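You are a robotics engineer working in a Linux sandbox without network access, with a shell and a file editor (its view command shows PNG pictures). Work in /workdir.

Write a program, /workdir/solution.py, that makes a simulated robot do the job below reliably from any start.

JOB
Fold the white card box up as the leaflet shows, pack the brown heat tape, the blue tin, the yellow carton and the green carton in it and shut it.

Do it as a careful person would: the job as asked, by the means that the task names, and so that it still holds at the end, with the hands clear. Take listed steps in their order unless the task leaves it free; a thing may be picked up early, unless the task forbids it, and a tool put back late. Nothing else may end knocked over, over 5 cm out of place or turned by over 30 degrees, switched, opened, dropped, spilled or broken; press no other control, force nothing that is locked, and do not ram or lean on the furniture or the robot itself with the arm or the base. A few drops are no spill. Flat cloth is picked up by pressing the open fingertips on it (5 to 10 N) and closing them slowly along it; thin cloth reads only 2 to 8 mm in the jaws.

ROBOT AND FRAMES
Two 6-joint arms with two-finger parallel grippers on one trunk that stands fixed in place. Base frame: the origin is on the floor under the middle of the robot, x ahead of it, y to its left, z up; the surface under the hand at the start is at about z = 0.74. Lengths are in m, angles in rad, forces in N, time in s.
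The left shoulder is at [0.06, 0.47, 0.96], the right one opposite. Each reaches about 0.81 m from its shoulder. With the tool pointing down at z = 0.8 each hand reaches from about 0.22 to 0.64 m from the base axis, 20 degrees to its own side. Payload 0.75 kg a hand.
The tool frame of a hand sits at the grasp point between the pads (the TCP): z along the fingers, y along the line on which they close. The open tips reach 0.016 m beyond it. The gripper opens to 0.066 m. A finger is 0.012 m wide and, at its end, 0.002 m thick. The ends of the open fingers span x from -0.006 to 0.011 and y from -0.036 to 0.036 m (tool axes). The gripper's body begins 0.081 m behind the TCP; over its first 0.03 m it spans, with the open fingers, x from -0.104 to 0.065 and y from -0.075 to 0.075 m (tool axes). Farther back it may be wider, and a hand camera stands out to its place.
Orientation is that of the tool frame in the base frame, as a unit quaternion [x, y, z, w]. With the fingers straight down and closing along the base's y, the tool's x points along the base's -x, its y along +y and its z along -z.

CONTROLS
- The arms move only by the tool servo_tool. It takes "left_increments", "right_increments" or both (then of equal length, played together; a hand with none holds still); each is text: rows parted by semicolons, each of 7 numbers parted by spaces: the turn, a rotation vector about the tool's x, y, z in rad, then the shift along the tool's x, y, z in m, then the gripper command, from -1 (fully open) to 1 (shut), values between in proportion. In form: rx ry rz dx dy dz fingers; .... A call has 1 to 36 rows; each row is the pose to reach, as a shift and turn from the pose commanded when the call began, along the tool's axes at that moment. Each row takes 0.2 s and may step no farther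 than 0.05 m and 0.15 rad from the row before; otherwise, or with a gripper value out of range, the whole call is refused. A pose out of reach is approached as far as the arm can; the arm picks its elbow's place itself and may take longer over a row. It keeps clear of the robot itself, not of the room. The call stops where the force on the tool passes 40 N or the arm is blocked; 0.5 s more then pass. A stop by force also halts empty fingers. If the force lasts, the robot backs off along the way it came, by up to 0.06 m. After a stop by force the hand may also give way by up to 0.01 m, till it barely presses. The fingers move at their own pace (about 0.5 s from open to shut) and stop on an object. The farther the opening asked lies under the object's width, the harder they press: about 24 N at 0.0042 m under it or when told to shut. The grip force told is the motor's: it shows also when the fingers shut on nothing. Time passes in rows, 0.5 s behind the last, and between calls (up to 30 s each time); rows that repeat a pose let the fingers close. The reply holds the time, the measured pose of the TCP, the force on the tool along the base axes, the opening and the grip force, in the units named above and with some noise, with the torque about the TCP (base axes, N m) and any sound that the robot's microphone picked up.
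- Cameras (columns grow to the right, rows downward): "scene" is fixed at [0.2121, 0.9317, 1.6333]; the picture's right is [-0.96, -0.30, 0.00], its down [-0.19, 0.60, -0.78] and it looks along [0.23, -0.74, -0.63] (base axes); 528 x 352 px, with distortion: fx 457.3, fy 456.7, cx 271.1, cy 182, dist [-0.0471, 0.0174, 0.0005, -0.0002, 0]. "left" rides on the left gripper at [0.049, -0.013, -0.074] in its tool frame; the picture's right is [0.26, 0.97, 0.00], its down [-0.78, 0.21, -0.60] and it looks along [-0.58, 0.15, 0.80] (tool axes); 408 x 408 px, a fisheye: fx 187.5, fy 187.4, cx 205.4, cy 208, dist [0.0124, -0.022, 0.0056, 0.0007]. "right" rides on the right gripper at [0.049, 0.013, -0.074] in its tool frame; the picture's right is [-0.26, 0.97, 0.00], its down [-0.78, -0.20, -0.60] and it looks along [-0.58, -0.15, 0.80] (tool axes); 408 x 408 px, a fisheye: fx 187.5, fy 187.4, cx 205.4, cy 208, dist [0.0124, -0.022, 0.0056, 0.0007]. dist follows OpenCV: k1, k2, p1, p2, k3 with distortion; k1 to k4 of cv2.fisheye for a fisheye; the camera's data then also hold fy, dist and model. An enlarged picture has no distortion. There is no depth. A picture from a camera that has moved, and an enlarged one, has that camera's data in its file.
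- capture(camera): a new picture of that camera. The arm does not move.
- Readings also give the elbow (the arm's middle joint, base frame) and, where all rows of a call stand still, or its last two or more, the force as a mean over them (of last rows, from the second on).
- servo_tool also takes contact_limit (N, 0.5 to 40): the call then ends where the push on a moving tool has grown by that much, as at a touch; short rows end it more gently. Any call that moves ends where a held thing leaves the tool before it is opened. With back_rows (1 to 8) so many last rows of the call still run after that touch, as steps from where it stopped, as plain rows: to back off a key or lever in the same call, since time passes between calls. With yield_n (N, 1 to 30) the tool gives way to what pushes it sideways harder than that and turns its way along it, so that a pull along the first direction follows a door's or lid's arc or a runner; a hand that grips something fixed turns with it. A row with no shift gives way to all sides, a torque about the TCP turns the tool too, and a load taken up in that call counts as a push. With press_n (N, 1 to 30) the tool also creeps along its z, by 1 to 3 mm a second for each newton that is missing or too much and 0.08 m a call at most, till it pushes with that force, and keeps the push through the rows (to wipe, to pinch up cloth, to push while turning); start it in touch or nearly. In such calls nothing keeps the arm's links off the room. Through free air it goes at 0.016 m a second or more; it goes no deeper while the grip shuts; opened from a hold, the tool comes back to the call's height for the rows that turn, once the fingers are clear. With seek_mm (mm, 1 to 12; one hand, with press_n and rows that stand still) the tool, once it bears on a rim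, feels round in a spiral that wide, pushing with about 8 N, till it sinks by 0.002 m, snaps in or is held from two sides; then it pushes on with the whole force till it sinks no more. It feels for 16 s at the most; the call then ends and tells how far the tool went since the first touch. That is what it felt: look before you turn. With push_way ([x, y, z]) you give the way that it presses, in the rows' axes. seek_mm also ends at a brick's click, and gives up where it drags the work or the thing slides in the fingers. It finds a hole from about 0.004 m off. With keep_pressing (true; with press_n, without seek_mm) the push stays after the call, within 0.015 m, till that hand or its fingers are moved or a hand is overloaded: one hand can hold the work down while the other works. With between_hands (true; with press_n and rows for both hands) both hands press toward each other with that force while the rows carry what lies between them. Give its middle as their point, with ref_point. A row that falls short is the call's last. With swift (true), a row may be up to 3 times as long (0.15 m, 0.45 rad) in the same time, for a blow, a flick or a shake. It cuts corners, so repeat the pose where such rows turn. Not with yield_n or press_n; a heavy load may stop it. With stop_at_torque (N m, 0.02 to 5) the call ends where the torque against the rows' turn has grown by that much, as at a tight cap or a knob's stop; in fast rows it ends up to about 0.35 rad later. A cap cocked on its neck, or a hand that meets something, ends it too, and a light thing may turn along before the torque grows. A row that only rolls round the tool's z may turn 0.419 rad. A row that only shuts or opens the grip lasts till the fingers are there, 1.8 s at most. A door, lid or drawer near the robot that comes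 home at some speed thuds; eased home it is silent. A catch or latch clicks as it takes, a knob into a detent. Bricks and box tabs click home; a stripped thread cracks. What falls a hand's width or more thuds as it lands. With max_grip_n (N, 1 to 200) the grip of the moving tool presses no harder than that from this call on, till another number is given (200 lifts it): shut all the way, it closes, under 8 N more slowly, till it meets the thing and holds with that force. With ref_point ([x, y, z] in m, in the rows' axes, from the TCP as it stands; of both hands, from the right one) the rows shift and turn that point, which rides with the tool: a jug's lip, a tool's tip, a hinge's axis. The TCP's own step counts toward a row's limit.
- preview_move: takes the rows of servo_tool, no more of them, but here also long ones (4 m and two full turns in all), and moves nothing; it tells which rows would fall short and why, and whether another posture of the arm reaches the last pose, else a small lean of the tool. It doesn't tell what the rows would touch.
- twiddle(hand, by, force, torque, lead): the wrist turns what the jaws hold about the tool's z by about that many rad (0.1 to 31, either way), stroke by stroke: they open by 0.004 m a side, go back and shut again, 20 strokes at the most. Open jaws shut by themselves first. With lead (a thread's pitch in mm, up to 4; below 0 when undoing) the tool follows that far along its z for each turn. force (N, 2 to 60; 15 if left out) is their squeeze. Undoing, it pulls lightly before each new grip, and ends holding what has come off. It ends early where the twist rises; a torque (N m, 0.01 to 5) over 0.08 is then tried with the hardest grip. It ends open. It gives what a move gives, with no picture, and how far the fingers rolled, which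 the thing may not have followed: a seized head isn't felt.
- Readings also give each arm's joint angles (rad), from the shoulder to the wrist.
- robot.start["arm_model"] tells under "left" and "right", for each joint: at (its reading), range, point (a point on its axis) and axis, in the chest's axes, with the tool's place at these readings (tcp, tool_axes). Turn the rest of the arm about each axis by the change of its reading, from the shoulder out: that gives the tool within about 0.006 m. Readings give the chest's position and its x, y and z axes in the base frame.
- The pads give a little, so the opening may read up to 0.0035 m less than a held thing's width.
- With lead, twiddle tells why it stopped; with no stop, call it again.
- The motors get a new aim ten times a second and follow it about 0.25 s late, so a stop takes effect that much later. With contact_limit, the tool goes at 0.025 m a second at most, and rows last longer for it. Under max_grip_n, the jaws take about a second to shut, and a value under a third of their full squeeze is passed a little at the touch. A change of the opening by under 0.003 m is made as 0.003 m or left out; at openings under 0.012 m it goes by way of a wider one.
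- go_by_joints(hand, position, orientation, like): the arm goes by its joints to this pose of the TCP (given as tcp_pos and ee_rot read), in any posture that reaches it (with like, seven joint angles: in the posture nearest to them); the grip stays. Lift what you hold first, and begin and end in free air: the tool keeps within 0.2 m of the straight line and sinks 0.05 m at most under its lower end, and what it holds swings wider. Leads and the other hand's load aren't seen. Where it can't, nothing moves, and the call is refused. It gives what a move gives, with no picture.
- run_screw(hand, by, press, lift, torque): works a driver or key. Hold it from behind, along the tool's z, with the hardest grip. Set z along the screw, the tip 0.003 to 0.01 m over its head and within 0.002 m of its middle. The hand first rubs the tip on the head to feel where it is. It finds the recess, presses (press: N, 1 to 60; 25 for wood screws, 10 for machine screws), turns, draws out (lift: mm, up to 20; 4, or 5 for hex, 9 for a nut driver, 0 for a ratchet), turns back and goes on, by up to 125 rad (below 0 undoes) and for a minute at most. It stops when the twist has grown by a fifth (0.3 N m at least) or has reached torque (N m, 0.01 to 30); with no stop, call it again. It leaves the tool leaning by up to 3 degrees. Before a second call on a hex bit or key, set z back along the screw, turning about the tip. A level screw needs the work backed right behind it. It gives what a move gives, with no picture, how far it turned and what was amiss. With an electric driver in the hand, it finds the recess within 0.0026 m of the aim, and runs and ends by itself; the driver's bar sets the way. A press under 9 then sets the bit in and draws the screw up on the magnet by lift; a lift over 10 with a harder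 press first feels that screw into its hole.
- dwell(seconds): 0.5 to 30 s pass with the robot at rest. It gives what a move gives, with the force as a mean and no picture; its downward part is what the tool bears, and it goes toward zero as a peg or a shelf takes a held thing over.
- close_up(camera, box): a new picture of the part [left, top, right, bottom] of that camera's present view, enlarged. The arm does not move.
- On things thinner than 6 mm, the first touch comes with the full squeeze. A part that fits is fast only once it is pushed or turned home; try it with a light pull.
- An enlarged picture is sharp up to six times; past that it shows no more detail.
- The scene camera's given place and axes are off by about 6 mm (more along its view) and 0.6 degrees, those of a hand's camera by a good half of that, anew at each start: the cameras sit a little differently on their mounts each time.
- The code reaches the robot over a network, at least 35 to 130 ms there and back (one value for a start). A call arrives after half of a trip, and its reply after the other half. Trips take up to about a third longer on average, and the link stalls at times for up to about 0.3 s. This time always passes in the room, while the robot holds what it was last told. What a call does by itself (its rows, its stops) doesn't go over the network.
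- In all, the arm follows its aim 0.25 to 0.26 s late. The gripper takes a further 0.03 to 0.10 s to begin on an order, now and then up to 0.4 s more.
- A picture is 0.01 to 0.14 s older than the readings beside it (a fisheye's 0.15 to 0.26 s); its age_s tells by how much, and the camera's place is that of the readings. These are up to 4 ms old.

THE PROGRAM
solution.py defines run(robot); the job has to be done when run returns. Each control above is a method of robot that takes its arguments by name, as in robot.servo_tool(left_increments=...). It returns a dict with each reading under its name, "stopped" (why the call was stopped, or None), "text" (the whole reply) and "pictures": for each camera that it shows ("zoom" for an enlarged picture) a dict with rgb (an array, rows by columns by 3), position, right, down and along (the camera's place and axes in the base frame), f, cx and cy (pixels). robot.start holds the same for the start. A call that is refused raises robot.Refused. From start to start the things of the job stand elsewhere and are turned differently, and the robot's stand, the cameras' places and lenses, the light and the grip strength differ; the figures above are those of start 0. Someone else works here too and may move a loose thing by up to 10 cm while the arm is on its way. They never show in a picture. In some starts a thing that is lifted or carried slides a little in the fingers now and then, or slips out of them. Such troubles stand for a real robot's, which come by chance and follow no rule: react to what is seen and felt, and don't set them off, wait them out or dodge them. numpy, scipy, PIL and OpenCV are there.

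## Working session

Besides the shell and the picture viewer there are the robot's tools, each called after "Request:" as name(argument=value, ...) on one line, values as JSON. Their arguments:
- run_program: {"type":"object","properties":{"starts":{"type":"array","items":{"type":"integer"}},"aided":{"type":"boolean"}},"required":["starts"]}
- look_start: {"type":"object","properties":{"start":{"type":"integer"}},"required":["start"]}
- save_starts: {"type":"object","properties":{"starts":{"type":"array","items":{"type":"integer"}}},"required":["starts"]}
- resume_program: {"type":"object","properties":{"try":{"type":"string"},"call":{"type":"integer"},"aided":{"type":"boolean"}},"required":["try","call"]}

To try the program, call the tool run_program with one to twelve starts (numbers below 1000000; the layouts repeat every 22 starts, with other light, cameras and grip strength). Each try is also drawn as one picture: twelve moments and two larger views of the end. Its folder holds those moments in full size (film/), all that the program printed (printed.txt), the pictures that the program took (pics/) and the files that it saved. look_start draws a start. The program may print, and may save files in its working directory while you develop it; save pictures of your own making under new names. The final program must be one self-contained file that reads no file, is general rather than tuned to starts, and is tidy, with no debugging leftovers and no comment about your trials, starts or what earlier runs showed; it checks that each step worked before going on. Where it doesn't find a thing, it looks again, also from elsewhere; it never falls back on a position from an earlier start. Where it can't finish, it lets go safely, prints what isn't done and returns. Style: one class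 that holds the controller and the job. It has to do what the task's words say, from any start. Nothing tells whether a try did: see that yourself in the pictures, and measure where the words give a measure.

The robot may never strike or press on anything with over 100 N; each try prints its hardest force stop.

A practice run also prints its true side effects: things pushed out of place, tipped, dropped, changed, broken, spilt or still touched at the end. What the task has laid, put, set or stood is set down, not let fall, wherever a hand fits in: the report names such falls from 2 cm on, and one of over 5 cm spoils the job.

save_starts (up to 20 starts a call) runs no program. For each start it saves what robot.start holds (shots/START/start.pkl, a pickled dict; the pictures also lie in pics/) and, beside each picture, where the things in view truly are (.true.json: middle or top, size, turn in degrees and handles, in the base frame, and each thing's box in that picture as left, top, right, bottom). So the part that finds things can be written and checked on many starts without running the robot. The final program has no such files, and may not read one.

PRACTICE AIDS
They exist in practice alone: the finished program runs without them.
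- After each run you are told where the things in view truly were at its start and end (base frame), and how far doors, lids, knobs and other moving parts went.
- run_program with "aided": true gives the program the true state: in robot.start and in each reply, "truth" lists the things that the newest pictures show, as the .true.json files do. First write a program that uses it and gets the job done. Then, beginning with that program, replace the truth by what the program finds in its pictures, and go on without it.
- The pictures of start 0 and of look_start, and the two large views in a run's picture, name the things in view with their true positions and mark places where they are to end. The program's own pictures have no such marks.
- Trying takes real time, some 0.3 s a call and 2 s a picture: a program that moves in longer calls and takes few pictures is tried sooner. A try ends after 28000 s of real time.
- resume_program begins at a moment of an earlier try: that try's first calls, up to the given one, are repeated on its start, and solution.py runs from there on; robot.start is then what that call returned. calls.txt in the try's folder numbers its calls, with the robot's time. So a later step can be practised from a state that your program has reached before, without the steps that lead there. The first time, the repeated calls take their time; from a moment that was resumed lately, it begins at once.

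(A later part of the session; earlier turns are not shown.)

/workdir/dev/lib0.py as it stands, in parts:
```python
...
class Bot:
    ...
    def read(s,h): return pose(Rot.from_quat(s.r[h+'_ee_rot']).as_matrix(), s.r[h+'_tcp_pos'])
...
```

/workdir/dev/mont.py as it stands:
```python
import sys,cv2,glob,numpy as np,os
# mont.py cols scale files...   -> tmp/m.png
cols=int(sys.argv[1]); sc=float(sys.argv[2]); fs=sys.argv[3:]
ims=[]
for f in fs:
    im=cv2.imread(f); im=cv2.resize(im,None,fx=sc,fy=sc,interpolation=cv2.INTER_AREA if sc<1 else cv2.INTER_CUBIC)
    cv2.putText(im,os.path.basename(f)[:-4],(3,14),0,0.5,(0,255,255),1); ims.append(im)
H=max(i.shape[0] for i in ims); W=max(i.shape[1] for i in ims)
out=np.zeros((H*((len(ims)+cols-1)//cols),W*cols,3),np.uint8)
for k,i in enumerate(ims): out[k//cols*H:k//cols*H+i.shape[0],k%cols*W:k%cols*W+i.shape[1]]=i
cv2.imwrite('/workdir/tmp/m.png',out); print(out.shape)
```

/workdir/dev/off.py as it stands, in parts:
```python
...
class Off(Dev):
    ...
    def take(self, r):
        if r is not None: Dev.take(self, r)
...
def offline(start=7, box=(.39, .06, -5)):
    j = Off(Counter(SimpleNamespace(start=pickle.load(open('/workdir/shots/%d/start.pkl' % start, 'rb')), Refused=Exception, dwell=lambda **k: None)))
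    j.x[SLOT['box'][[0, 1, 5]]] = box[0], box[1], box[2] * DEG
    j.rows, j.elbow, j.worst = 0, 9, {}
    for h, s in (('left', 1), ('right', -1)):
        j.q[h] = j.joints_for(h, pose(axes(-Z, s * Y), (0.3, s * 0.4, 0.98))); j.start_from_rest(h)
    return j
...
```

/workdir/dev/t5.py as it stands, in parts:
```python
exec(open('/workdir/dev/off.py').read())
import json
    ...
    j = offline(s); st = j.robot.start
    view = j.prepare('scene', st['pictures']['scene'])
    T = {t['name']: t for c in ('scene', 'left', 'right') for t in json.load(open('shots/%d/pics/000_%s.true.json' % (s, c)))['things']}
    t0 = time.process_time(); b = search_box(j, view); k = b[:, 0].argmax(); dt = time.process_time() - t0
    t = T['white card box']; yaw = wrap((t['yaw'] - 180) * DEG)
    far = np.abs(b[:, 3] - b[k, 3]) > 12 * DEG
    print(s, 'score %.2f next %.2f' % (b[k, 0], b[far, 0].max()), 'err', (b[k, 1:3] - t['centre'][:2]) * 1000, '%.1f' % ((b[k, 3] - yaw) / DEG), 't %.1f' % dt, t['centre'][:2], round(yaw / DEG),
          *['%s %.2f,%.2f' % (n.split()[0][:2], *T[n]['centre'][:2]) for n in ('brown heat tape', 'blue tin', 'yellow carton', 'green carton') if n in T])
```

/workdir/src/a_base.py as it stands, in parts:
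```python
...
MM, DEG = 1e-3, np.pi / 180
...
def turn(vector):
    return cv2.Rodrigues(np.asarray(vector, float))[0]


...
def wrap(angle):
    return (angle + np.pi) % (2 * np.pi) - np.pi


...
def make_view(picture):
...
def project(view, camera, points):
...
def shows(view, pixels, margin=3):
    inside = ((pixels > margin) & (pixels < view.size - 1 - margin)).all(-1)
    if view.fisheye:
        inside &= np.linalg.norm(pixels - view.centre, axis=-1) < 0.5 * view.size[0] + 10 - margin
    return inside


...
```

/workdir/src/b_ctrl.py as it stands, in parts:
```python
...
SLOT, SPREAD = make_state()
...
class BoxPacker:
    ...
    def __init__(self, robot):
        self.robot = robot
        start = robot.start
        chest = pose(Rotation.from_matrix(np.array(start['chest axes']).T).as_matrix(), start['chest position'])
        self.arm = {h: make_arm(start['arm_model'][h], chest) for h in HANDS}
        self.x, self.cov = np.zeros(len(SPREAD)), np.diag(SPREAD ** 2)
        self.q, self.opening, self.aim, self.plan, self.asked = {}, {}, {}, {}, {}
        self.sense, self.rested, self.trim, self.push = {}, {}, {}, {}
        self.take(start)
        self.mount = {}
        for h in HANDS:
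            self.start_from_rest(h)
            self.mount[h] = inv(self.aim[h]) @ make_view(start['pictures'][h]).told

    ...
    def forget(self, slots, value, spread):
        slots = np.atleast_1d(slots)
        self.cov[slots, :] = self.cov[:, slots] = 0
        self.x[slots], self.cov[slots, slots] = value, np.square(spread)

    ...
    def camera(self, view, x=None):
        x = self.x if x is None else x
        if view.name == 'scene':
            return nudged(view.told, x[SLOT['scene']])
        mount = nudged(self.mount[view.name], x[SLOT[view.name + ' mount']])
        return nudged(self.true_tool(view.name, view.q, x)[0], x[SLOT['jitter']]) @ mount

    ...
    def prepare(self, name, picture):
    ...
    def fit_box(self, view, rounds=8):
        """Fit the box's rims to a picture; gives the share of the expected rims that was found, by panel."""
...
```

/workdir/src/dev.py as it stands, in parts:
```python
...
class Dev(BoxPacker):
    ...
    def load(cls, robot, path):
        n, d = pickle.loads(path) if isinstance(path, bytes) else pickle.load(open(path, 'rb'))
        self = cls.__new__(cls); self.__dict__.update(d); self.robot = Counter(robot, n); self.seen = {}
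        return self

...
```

View /workdir/tmp/m.png

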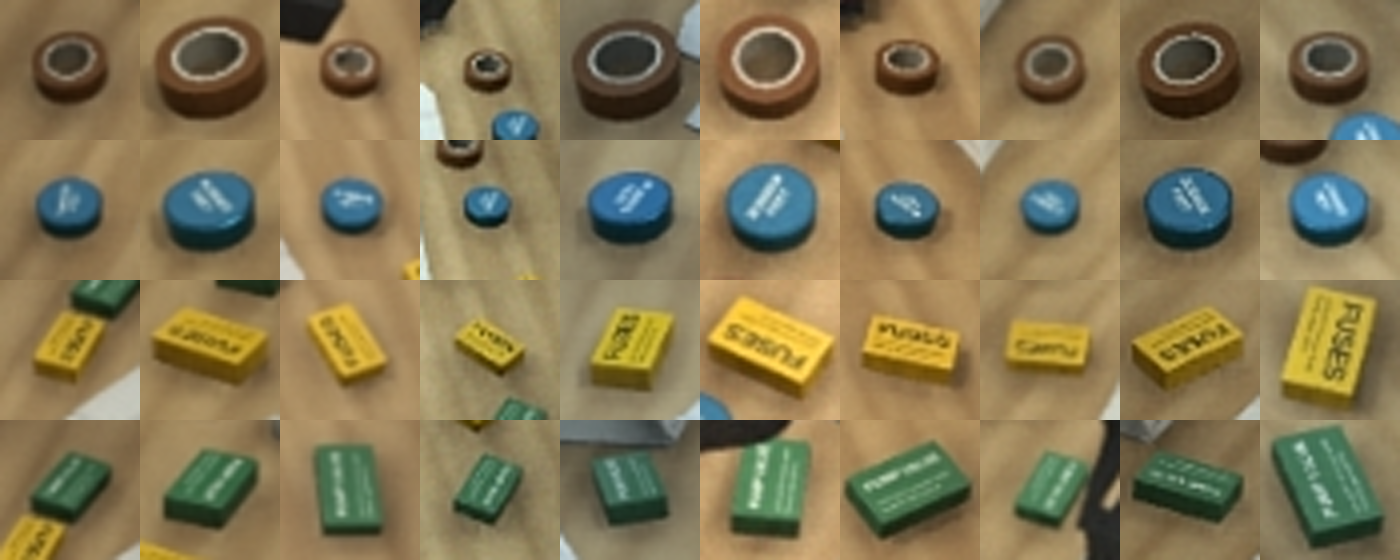

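```bash
cd /workdir; cat > dev/t6.py <<'EOF'
exec(open('/workdir/dev/off.py').read())
import json
names=('brown heat tape','blue tin','yellow carton','green carton')
def feat(rgb):
    l=np.log(rgb.astype(np.float32)+6); return np.stack([l[...,0]-l[...,1],l[...,1]-l[...,2],l[...,1]],-1)
plot=np.full((700,1500,3),255,np.uint8)
cols=[(30,60,140),(220,120,0),(0,200,230),(40,150,40),(160,160,160),(255,0,255)]
rng=np.random.default_rng(0); allp=[]
for s in range(22):
    st=pickle.load(open('shots/%d/start.pkl'%s,'rb'))
    for c in ('scene','left','right'):
        T={t['name']:t for t in json.load(open('shots/%d/pics/000_%s.true.json'%(s,c)))['things']}
        v=make_view(st['pictures'][c]); F=feat(v.rgb)
        xs,ys=np.meshgrid(np.arange(.3,.62,.004),np.arange(-.2,.3,.004)); px=project(v,v.told,np.stack([xs,ys,0*xs+.74],-1).reshape(-1,3)); px=px[shows(v,px)].astype(int)
        if len(px)<2000: continue
        f=F[px[:,1],px[:,0]]; f=f[f[:,2]>4.0]
        w=f[f[:,1]>np.percentile(f[:,1],97)-.3]; w=f[f[:,1]>(np.percentile(f[:,1],3)+np.percentile(f[:,1],85))/2]; ref=np.median(w,0)
        card=np.median(f[f[:,1]<np.percentile(f[:,1],8)],0)
        if c=='scene': print(s,c,np.round(ref*100),np.round((card-ref)*100))
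        allp+=[(4,p) for p in w[rng.choice(len(w),60)]-ref]+[(5,card-ref)]
        for k,n in enumerate(names):
            if n in T and 'box' in T[n]:
                l,t,r,b=T[n]['box']; m=.2
                p=F[int(t+m*(b-t)):int(b-m*(b-t))+1,int(l+m*(r-l)):int(r-m*(r-l))+1].reshape(-1,3)
                if len(p): allp+=[(k,q) for q in p[rng.choice(len(p),60)]-ref]
for i in rng.permutation(len(allp)):
    k,p=allp[i]
    cv2.circle(plot,(int(450+p[0]*250),int(450-p[1]*170)),1,cols[k],-1); cv2.circle(plot,(int(1200+p[0]*250),int(150-p[2]*200)),1,cols[k],-1)
for x0 in (450,1200):
    for a in np.arange(-1.5,1.1,.5): cv2.putText(plot,'%.1f'%a,(int(x0+a*250)-12,695),0,.4,(0,0,0))
for a in np.arange(-1,2.6,.5): cv2.putText(plot,'%.1f'%a,(2,int(450-a*170)+4),0,.4,(0,0,0))
for a in np.arange(-2.5,.6,.5): cv2.putText(plot,'%.1f'%a,(1465,int(150-a*200)+4),0,.4,(0,0,0))
cv2.imwrite('tmp/m.png',plot)
EOF
python3 dev/t6.py | tr '\n' ';'
```

```text
0 scene [ 17.0  34.0 491.0] [-17.0 -29.0  36.0];1 scene [ 16.0  36.0 491.0] [-18.0 -30.0  35.0];2 scene [ 24.0  40.0 506.0] [-18.0 -31.0  36.0];3 scene [ 18.0  34.0 495.0] [-18.0 -29.0  36.0];4 scene [ 16.0  37.0 511.0] [-17.0 -31.0  40.0];5 scene [  9.0  30.0 501.0] [-16.0 -29.0  45.0];6 scene [ 19.0  38.0 492.0] [-18.0 -32.0 -81.0];7 scene [ 14.0  37.0 495.0] [-17.0 -30.0  33.0];8 scene [  7.0  23.0 496.0] [  7.0 -37.0  12.0];9 scene [ 19.0  34.0 500.0] [  7.0 -37.0  10.0];10 scene [ 20.0  35.0 509.0] [-18.0 -30.0  41.0];11 scene [ 17.0  35.0 480.0] [-17.0 -29.0  47.0];12 scene [ 19.0  35.0 511.0] [-15.0 -32.0 -23.0];13 scene [ 16.0  29.0 500.0] [  8.0 -37.0  16.0];14 scene [ 23.0  41.0 496.0] [-17.0 -31.0  39.0];15 scene [ 21.0  38.0 493.0] [-18.0 -30.0  40.0];16 scene [ 17.0  33.0 515.0] [-17.0 -29.0  37.0];17 scene [ 21.0  36.0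 498.0] [-17.0 -28.0  43.0];18 scene [ 15.0  35.0 500.0] [-18.0 -34.0 -41.0];19 scene [ 15.0  34.0 485.0] [-17.0 -31.0  47.0];20 scene [  3.0  27.0 495.0] [  8.0 -38.0  13.0];21 scene [ 10.0  27.0 502.0] [-15.0 -29.0  47.0];
```

View /workdir/tmp/m.png

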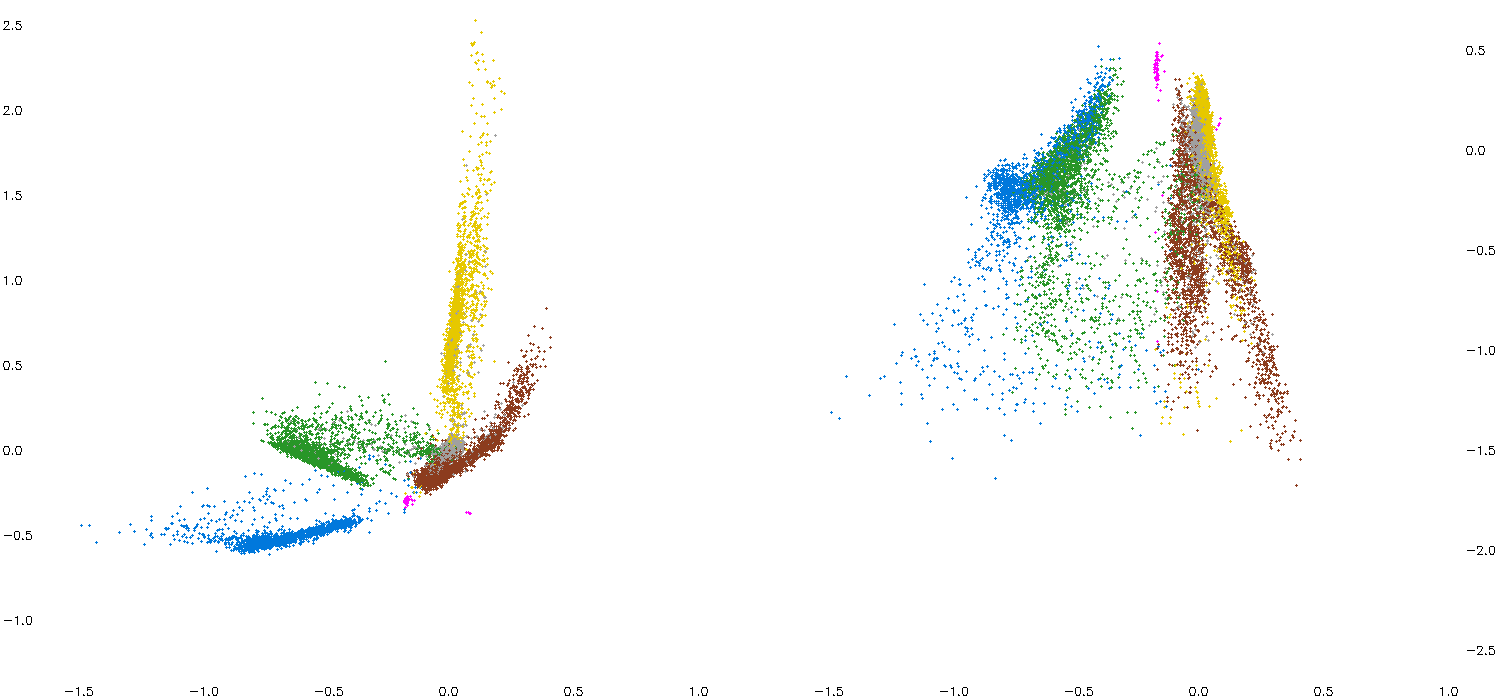

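```bash
cd /workdir; cat > dev/t7.py <<'EOF'
exec(open('/workdir/dev/off.py').read())
import json
tiles=[]; C=.002
for s in range(22):
    j = offline(s); st = j.robot.start
    T = {t['name']: t for c in ('scene', 'left', 'right') for t in json.load(open('shots/%d/pics/000_%s.true.json' % (s, c)))['things']}
    t = T['white card box']; yaw = wrap((t['yaw'] - 180) * DEG)
    j.take(st); view = j.prepare('scene', st['pictures']['scene'])
    j.forget(SLOT['box'][[0, 1, 5]], [*t['centre'][:2], yaw], [.0005, .0005, .01])
    sh = j.fit_box(view, 14)
    xs,ys=np.meshgrid(np.arange(.80,.18,-C),np.arange(.42,-.36,-C),indexing='ij')
    px=project(view,j.camera(view),np.stack([xs,ys,0*xs+.74],-1)).astype(np.float32)
    im=cv2.remap(view.rgb[:,:,::-1],px[...,0],px[...,1],cv2.INTER_LINEAR)
    P=lambda x,y:(int((.42-y)/C),int((.80-x)/C))
    for x in (.25,.3,.6,.65,.7): cv2.line(im,P(x,.42),P(x,-.36),(255,255,0) if x in (.3,.65) else (255,128,0),1)
    for y in (.25,-.2,-.25): cv2.line(im,P(.5,y),P(.2,y),(0,0,255),1)
    cv2.putText(im,'%d %.1f'%(s,sh),(20,20),0,.7,(0,0,255),2); tiles.append(im)
tiles+= [0*tiles[0]]*3
cv2.imwrite('tmp/m.png',np.vstack([np.hstack(tiles[i:i+5]) for i in range(0,25,5)]))
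print(st['arm_model']['left']['range'], [pickle.load(open('shots/%d/start.pkl'%s,'rb'))['chest position'] for s in range(0,22,3)])
EOF
python3 dev/t7.py
```

```text
[[-3.05433, 3.05433], [-1.81514, 1.22173], [0.0, 0.0], [0.03491, 3.10669], [-3.05433, 3.05433], [-1.8326, 2.19911], [-3.05433, 3.05433]] [[-0.0002, -0.0, 0.96], [0.0001, -0.0, 0.9599], [0.0, -0.0001, 0.9601], [-0.0, 0.0, 0.96], [-0.0, 0.0, 0.9602], [-0.0001, 0.0, 0.96], [0.0001, -0.0002, 0.96], [-0.0001, -0.0001, 0.9601]]
```

View /workdir/tmp/m.png

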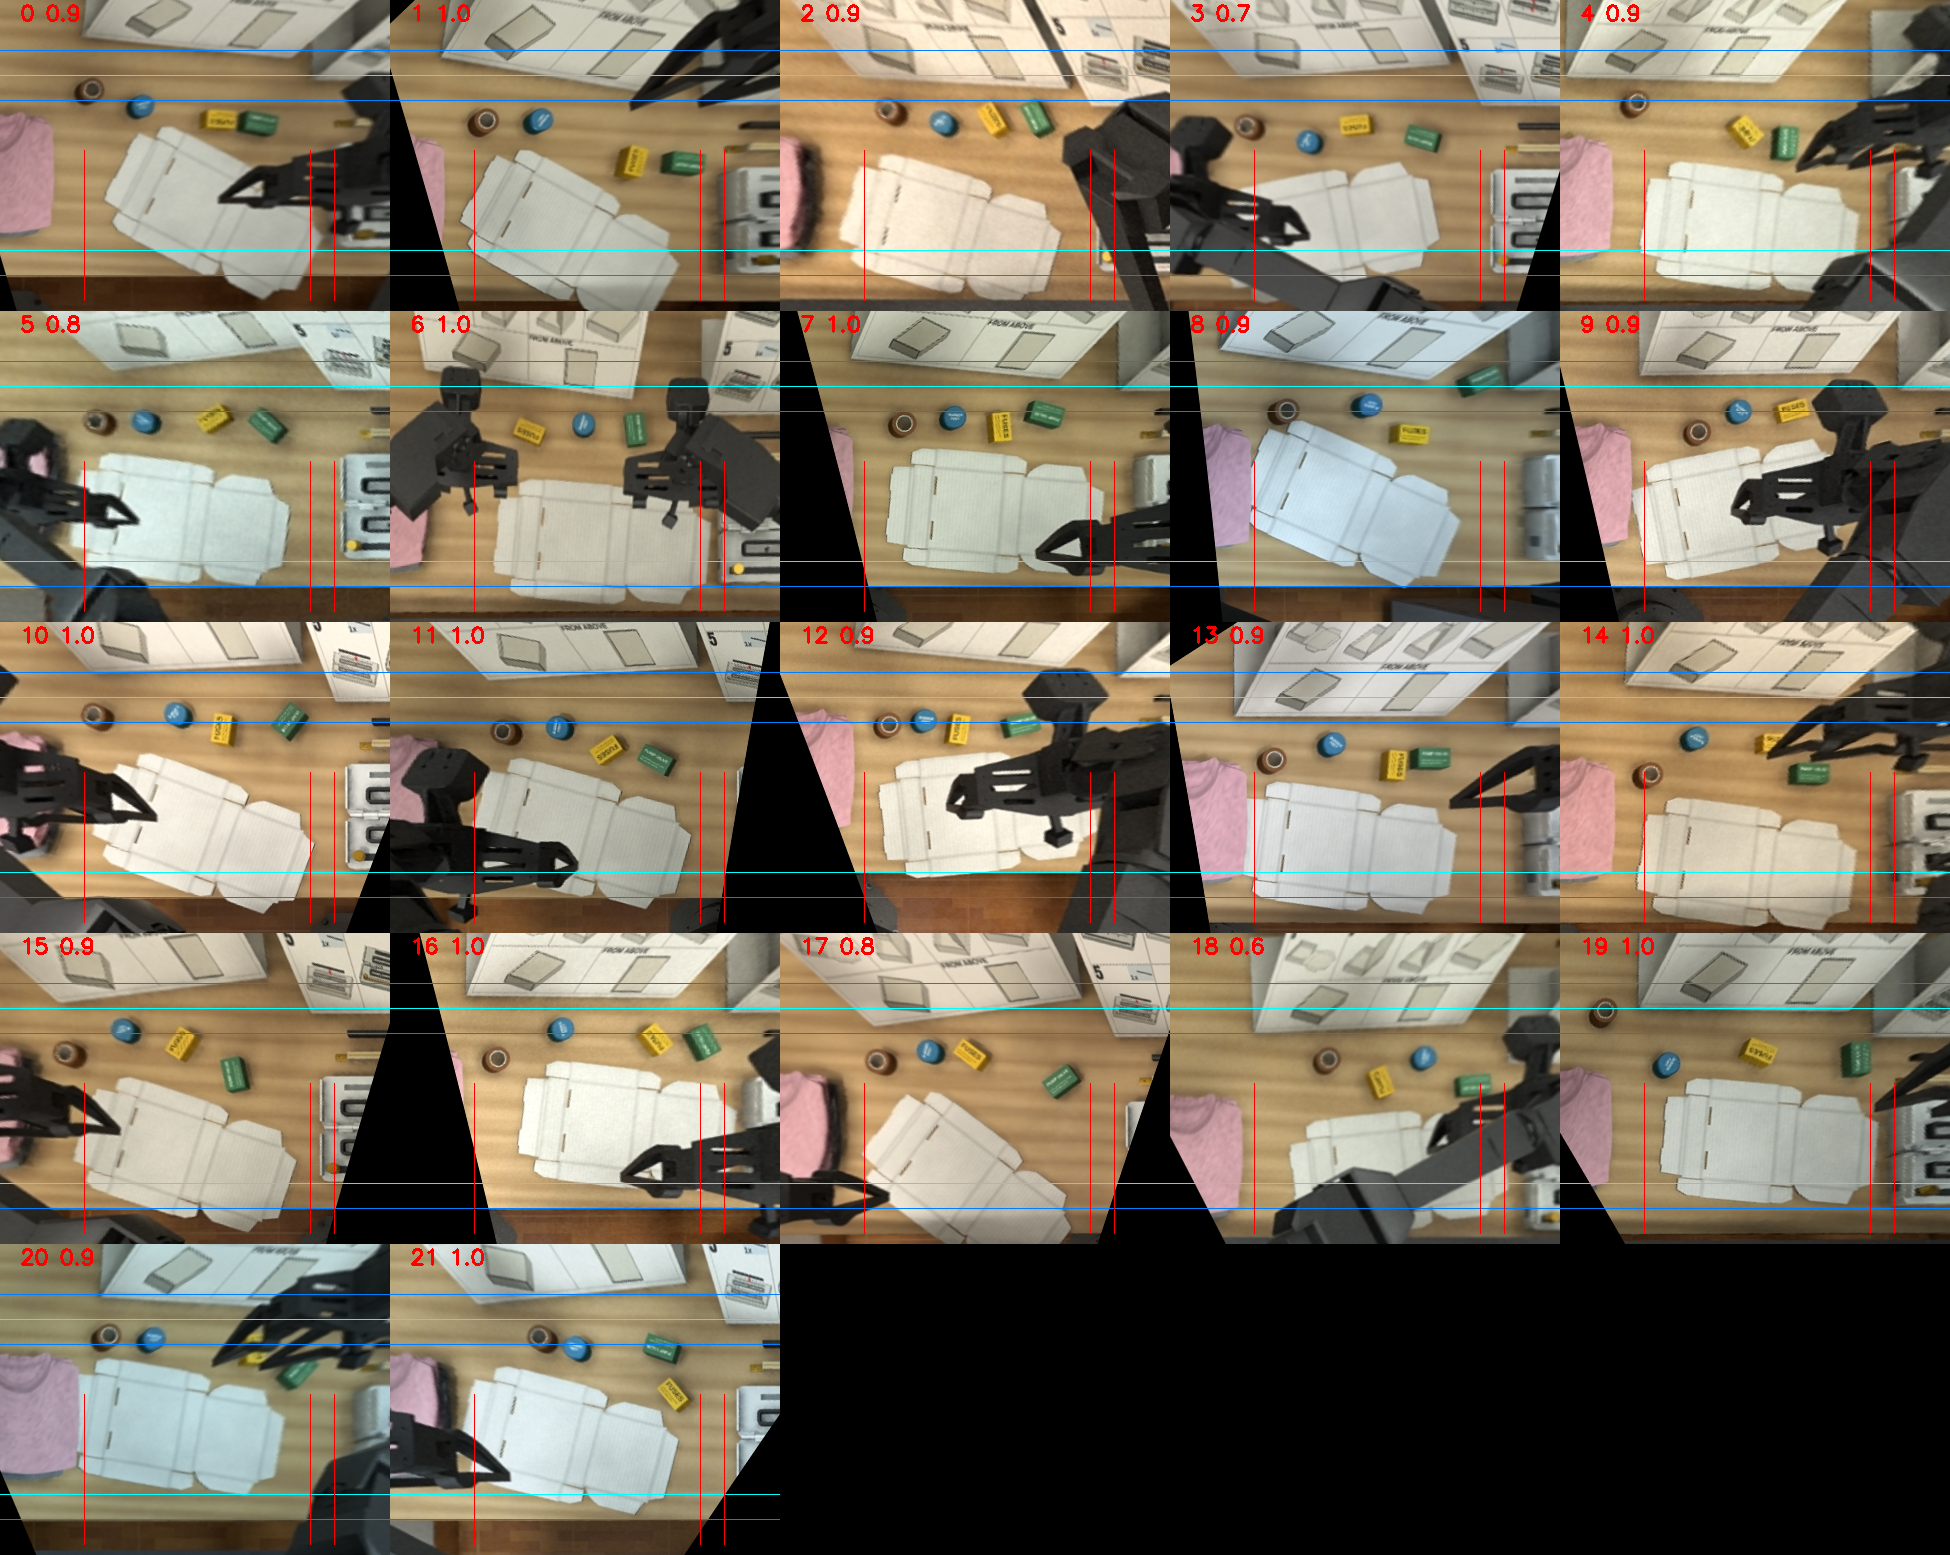

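```bash
cd /workdir; python3 dev/mont.py 2 1.6 shots/0/pics/000_scene.png shots/2/pics/000_scene.png shots/18/pics/000_scene.png shots/8/pics/000_scene.png
```

```text
(1126, 1690, 3)
```

View /workdir/tmp/m.png

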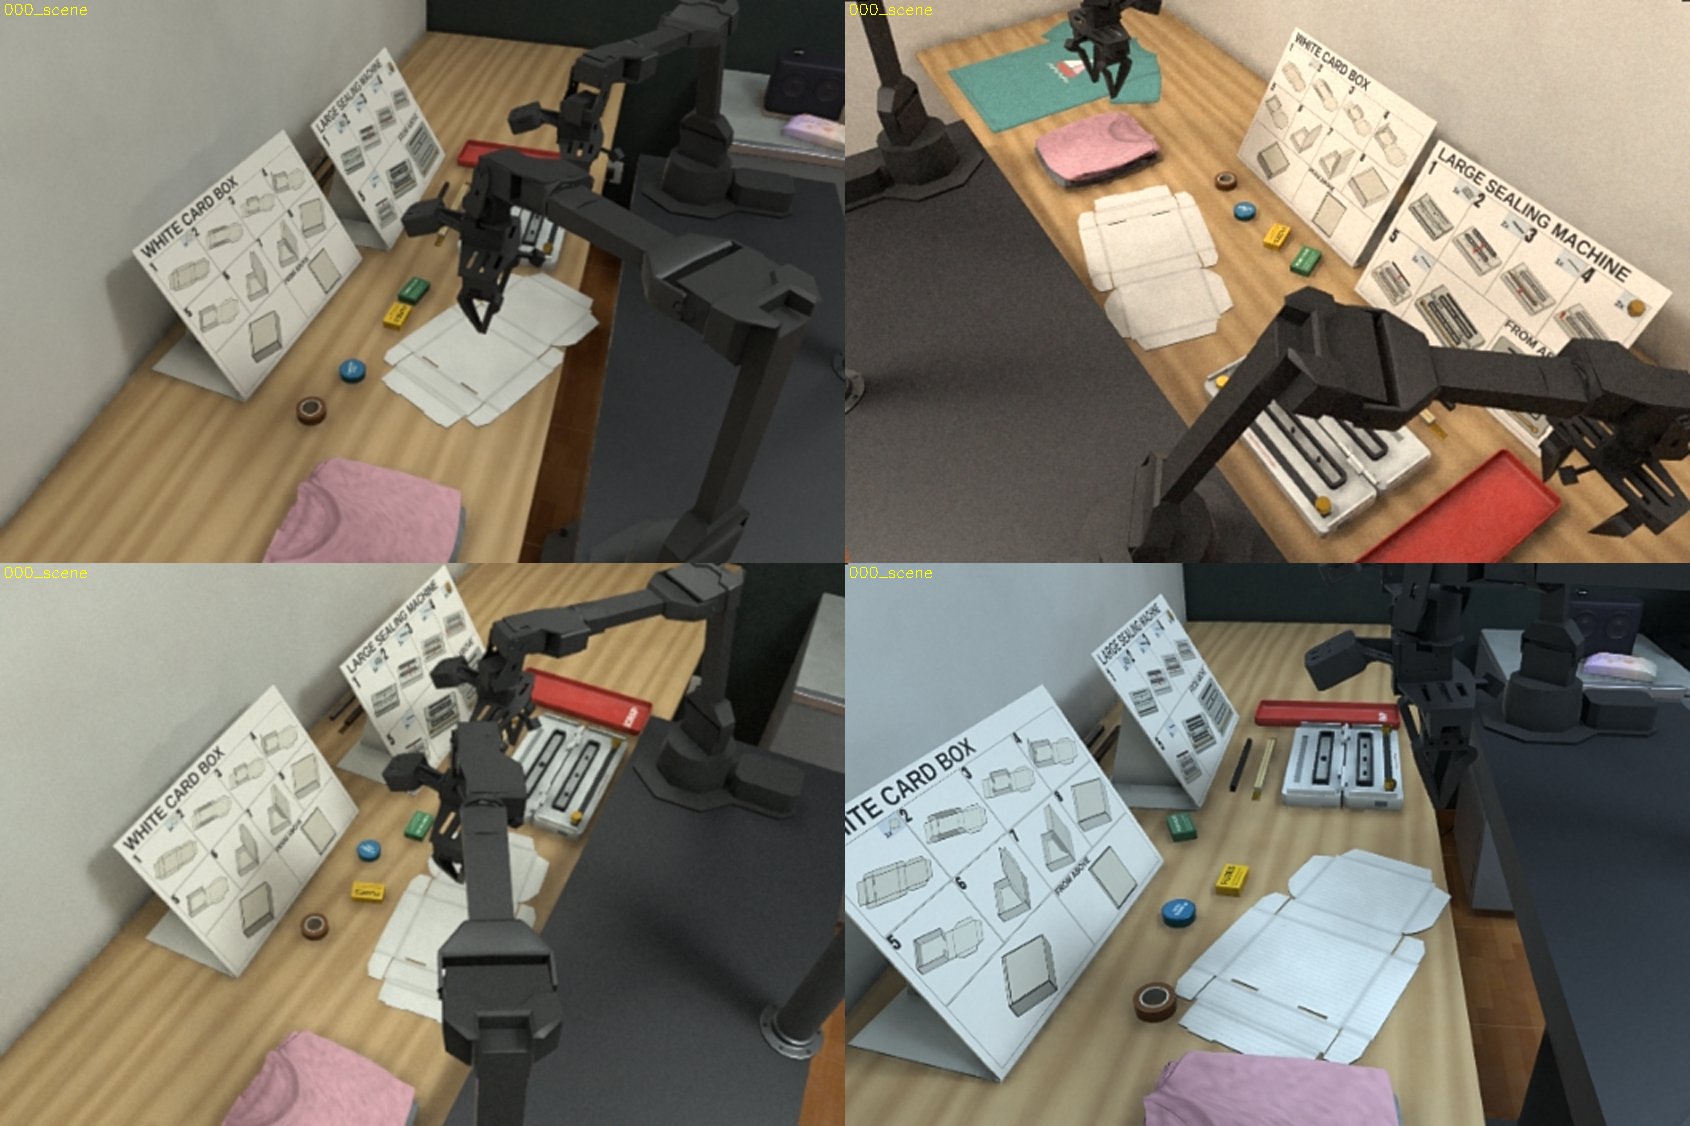

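```bash
cd /workdir; cat > dev/t8.py <<'EOF'
exec(open('/workdir/dev/off.py').read())
from scipy.optimize import least_squares
for s,px in ((0,[(245,401),(362,258),(133,251),(286,130)]),(2,[(1237-845,160),(1356-845,267),(1296-845,28),(1437-845,123)]),(18,[(236,978-563),(359,812-563),(113,846-563),(275,685-563)])):
    v=make_view(pickle.load(open('shots/%d/start.pkl'%s,'rb'))['pictures']['scene']); px=np.array(px)/1.6
    def pts(p):
        x,y,yaw,w,h,lean=p; R=turn(Z*yaw); up=R@(np.sin(lean),0,np.cos(lean))*h; a=np.array([x,y,.74])+R@Y*w/2; b=a-R@Y*w
        return np.array([a,b,a+up,b+up])
    r=least_squares(lambda p:(project(v,v.told,pts(p))-px).ravel(),[.7,.1,0,.35,.28,.4]); print(s,r.x[[0,1,3,4]]*1000,r.x[[2,5]]/DEG,r.cost)
EOF
python3 dev/t8.py
```

```text
0 [730.2  29.8 426.9 300.3] [-5.4 29.0] 0.20465689340969778
2 [644.3  63.5 423.1 302.2] [-2.9 29.8] 1.55465180608036
18 [621.1  35.7 428.4 301.9] [ 2.5 30.1] 0.1885834869110222
```

```bash
cd /workdir; for r in 038 039 040 046 049 055 056 058 059; do echo $r $(cd runs/${r}_start7; ls o*.jpg); done; python3 dev/mont.py 4 0.58 $(ls runs/038_start7/o*lever*.jpg | head -2) $(ls runs/046_start7/o*rest*.jpg | sed -n '1p;3p;6p;7p') $(ls runs/049_start7/o*free*.jpg) $(ls runs/049_start7/o*lever*.jpg | sed -n '1p;3p')  $(ls runs/049_start7/o*rest*.jpg | sed -n '1p;3p') $(ls runs/055_start7/o*rest*.jpg | head -1)
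```

```text
038 o073_over.jpg o075_rest.jpg o078_over.jpg o080_rest.jpg o089_over.jpg o091_rest.jpg o094_over.jpg o096_rest.jpg o099_pushed.jpg o101_squared.jpg o104_pushed.jpg o106_squared.jpg o116_levered.jpg o123_over.jpg o125_rest.jpg
039 o073_over.jpg o075_rest.jpg o078_over.jpg o080_rest.jpg o089_first.jpg o091_ear.jpg o093_ear.jpg o095_ear.jpg o097_ear.jpg o099_ear.jpg o101_ear.jpg o103_ear.jpg o104_over.jpg o106_rest.jpg o109_over.jpg o111_rest.jpg o114_pushed.jpg o116_squared.jpg
040 o073_over.jpg o075_rest.jpg o078_over.jpg o080_rest.jpg o089_over.jpg o091_rest.jpg o094_over.jpg o096_rest.jpg o099_pushed.jpg o101_squared.jpg o104_pushed.jpg o106_squared.jpg o116_levered.jpg o123_over.jpg o125_rest.jpg
046 o077_over.jpg o079_rest.jpg o092_over.jpg o094_rest.jpg o104_over.jpg o106_rest.jpg o109_over.jpg o111_rest.jpg o120_over.jpg o122_rest.jpg o125_over.jpg o127_rest.jpg o130_pushed.jpg o132_squared.jpg o135_pushed.jpg o137_squared.jpg o147_levered.jpg o154_over.jpg o156_rest.jpg o159_down.jpg o161_pinch.jpg o164_pinch.jpg o166_pinch.jpg o168_pinch.jpg o170_pinch.jpg
049 o193_free.jpg o196_seat.jpg o199_seated.jpg o209_levered.jpg o216_over.jpg o218_rest.jpg o228_levered.jpg o235_levered.jpg o242_levered.jpg o249_levered.jpg o256_over.jpg o258_rest.jpg o268_levered.jpg o275_over.jpg o277_rest.jpg
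055 o313_half.jpg o316_lifted.jpg o319_rest.jpg
056 o326_slid.jpg o328_brought.jpg o331_free.jpg o334_on.jpg o337_pinched.jpg
058 o334_on.jpg o336_behind.jpg o338_push.jpg o340_push.jpg o342_push.jpg o344_low.jpg o346_low.jpg
059 o338_push.jpg o340_low.jpg o342_low.jpg o345_open.jpg o347_press.jpg o349_back free.jpg o353_end.jpg o355_later.jpg
(1419, 1892, 3)
```

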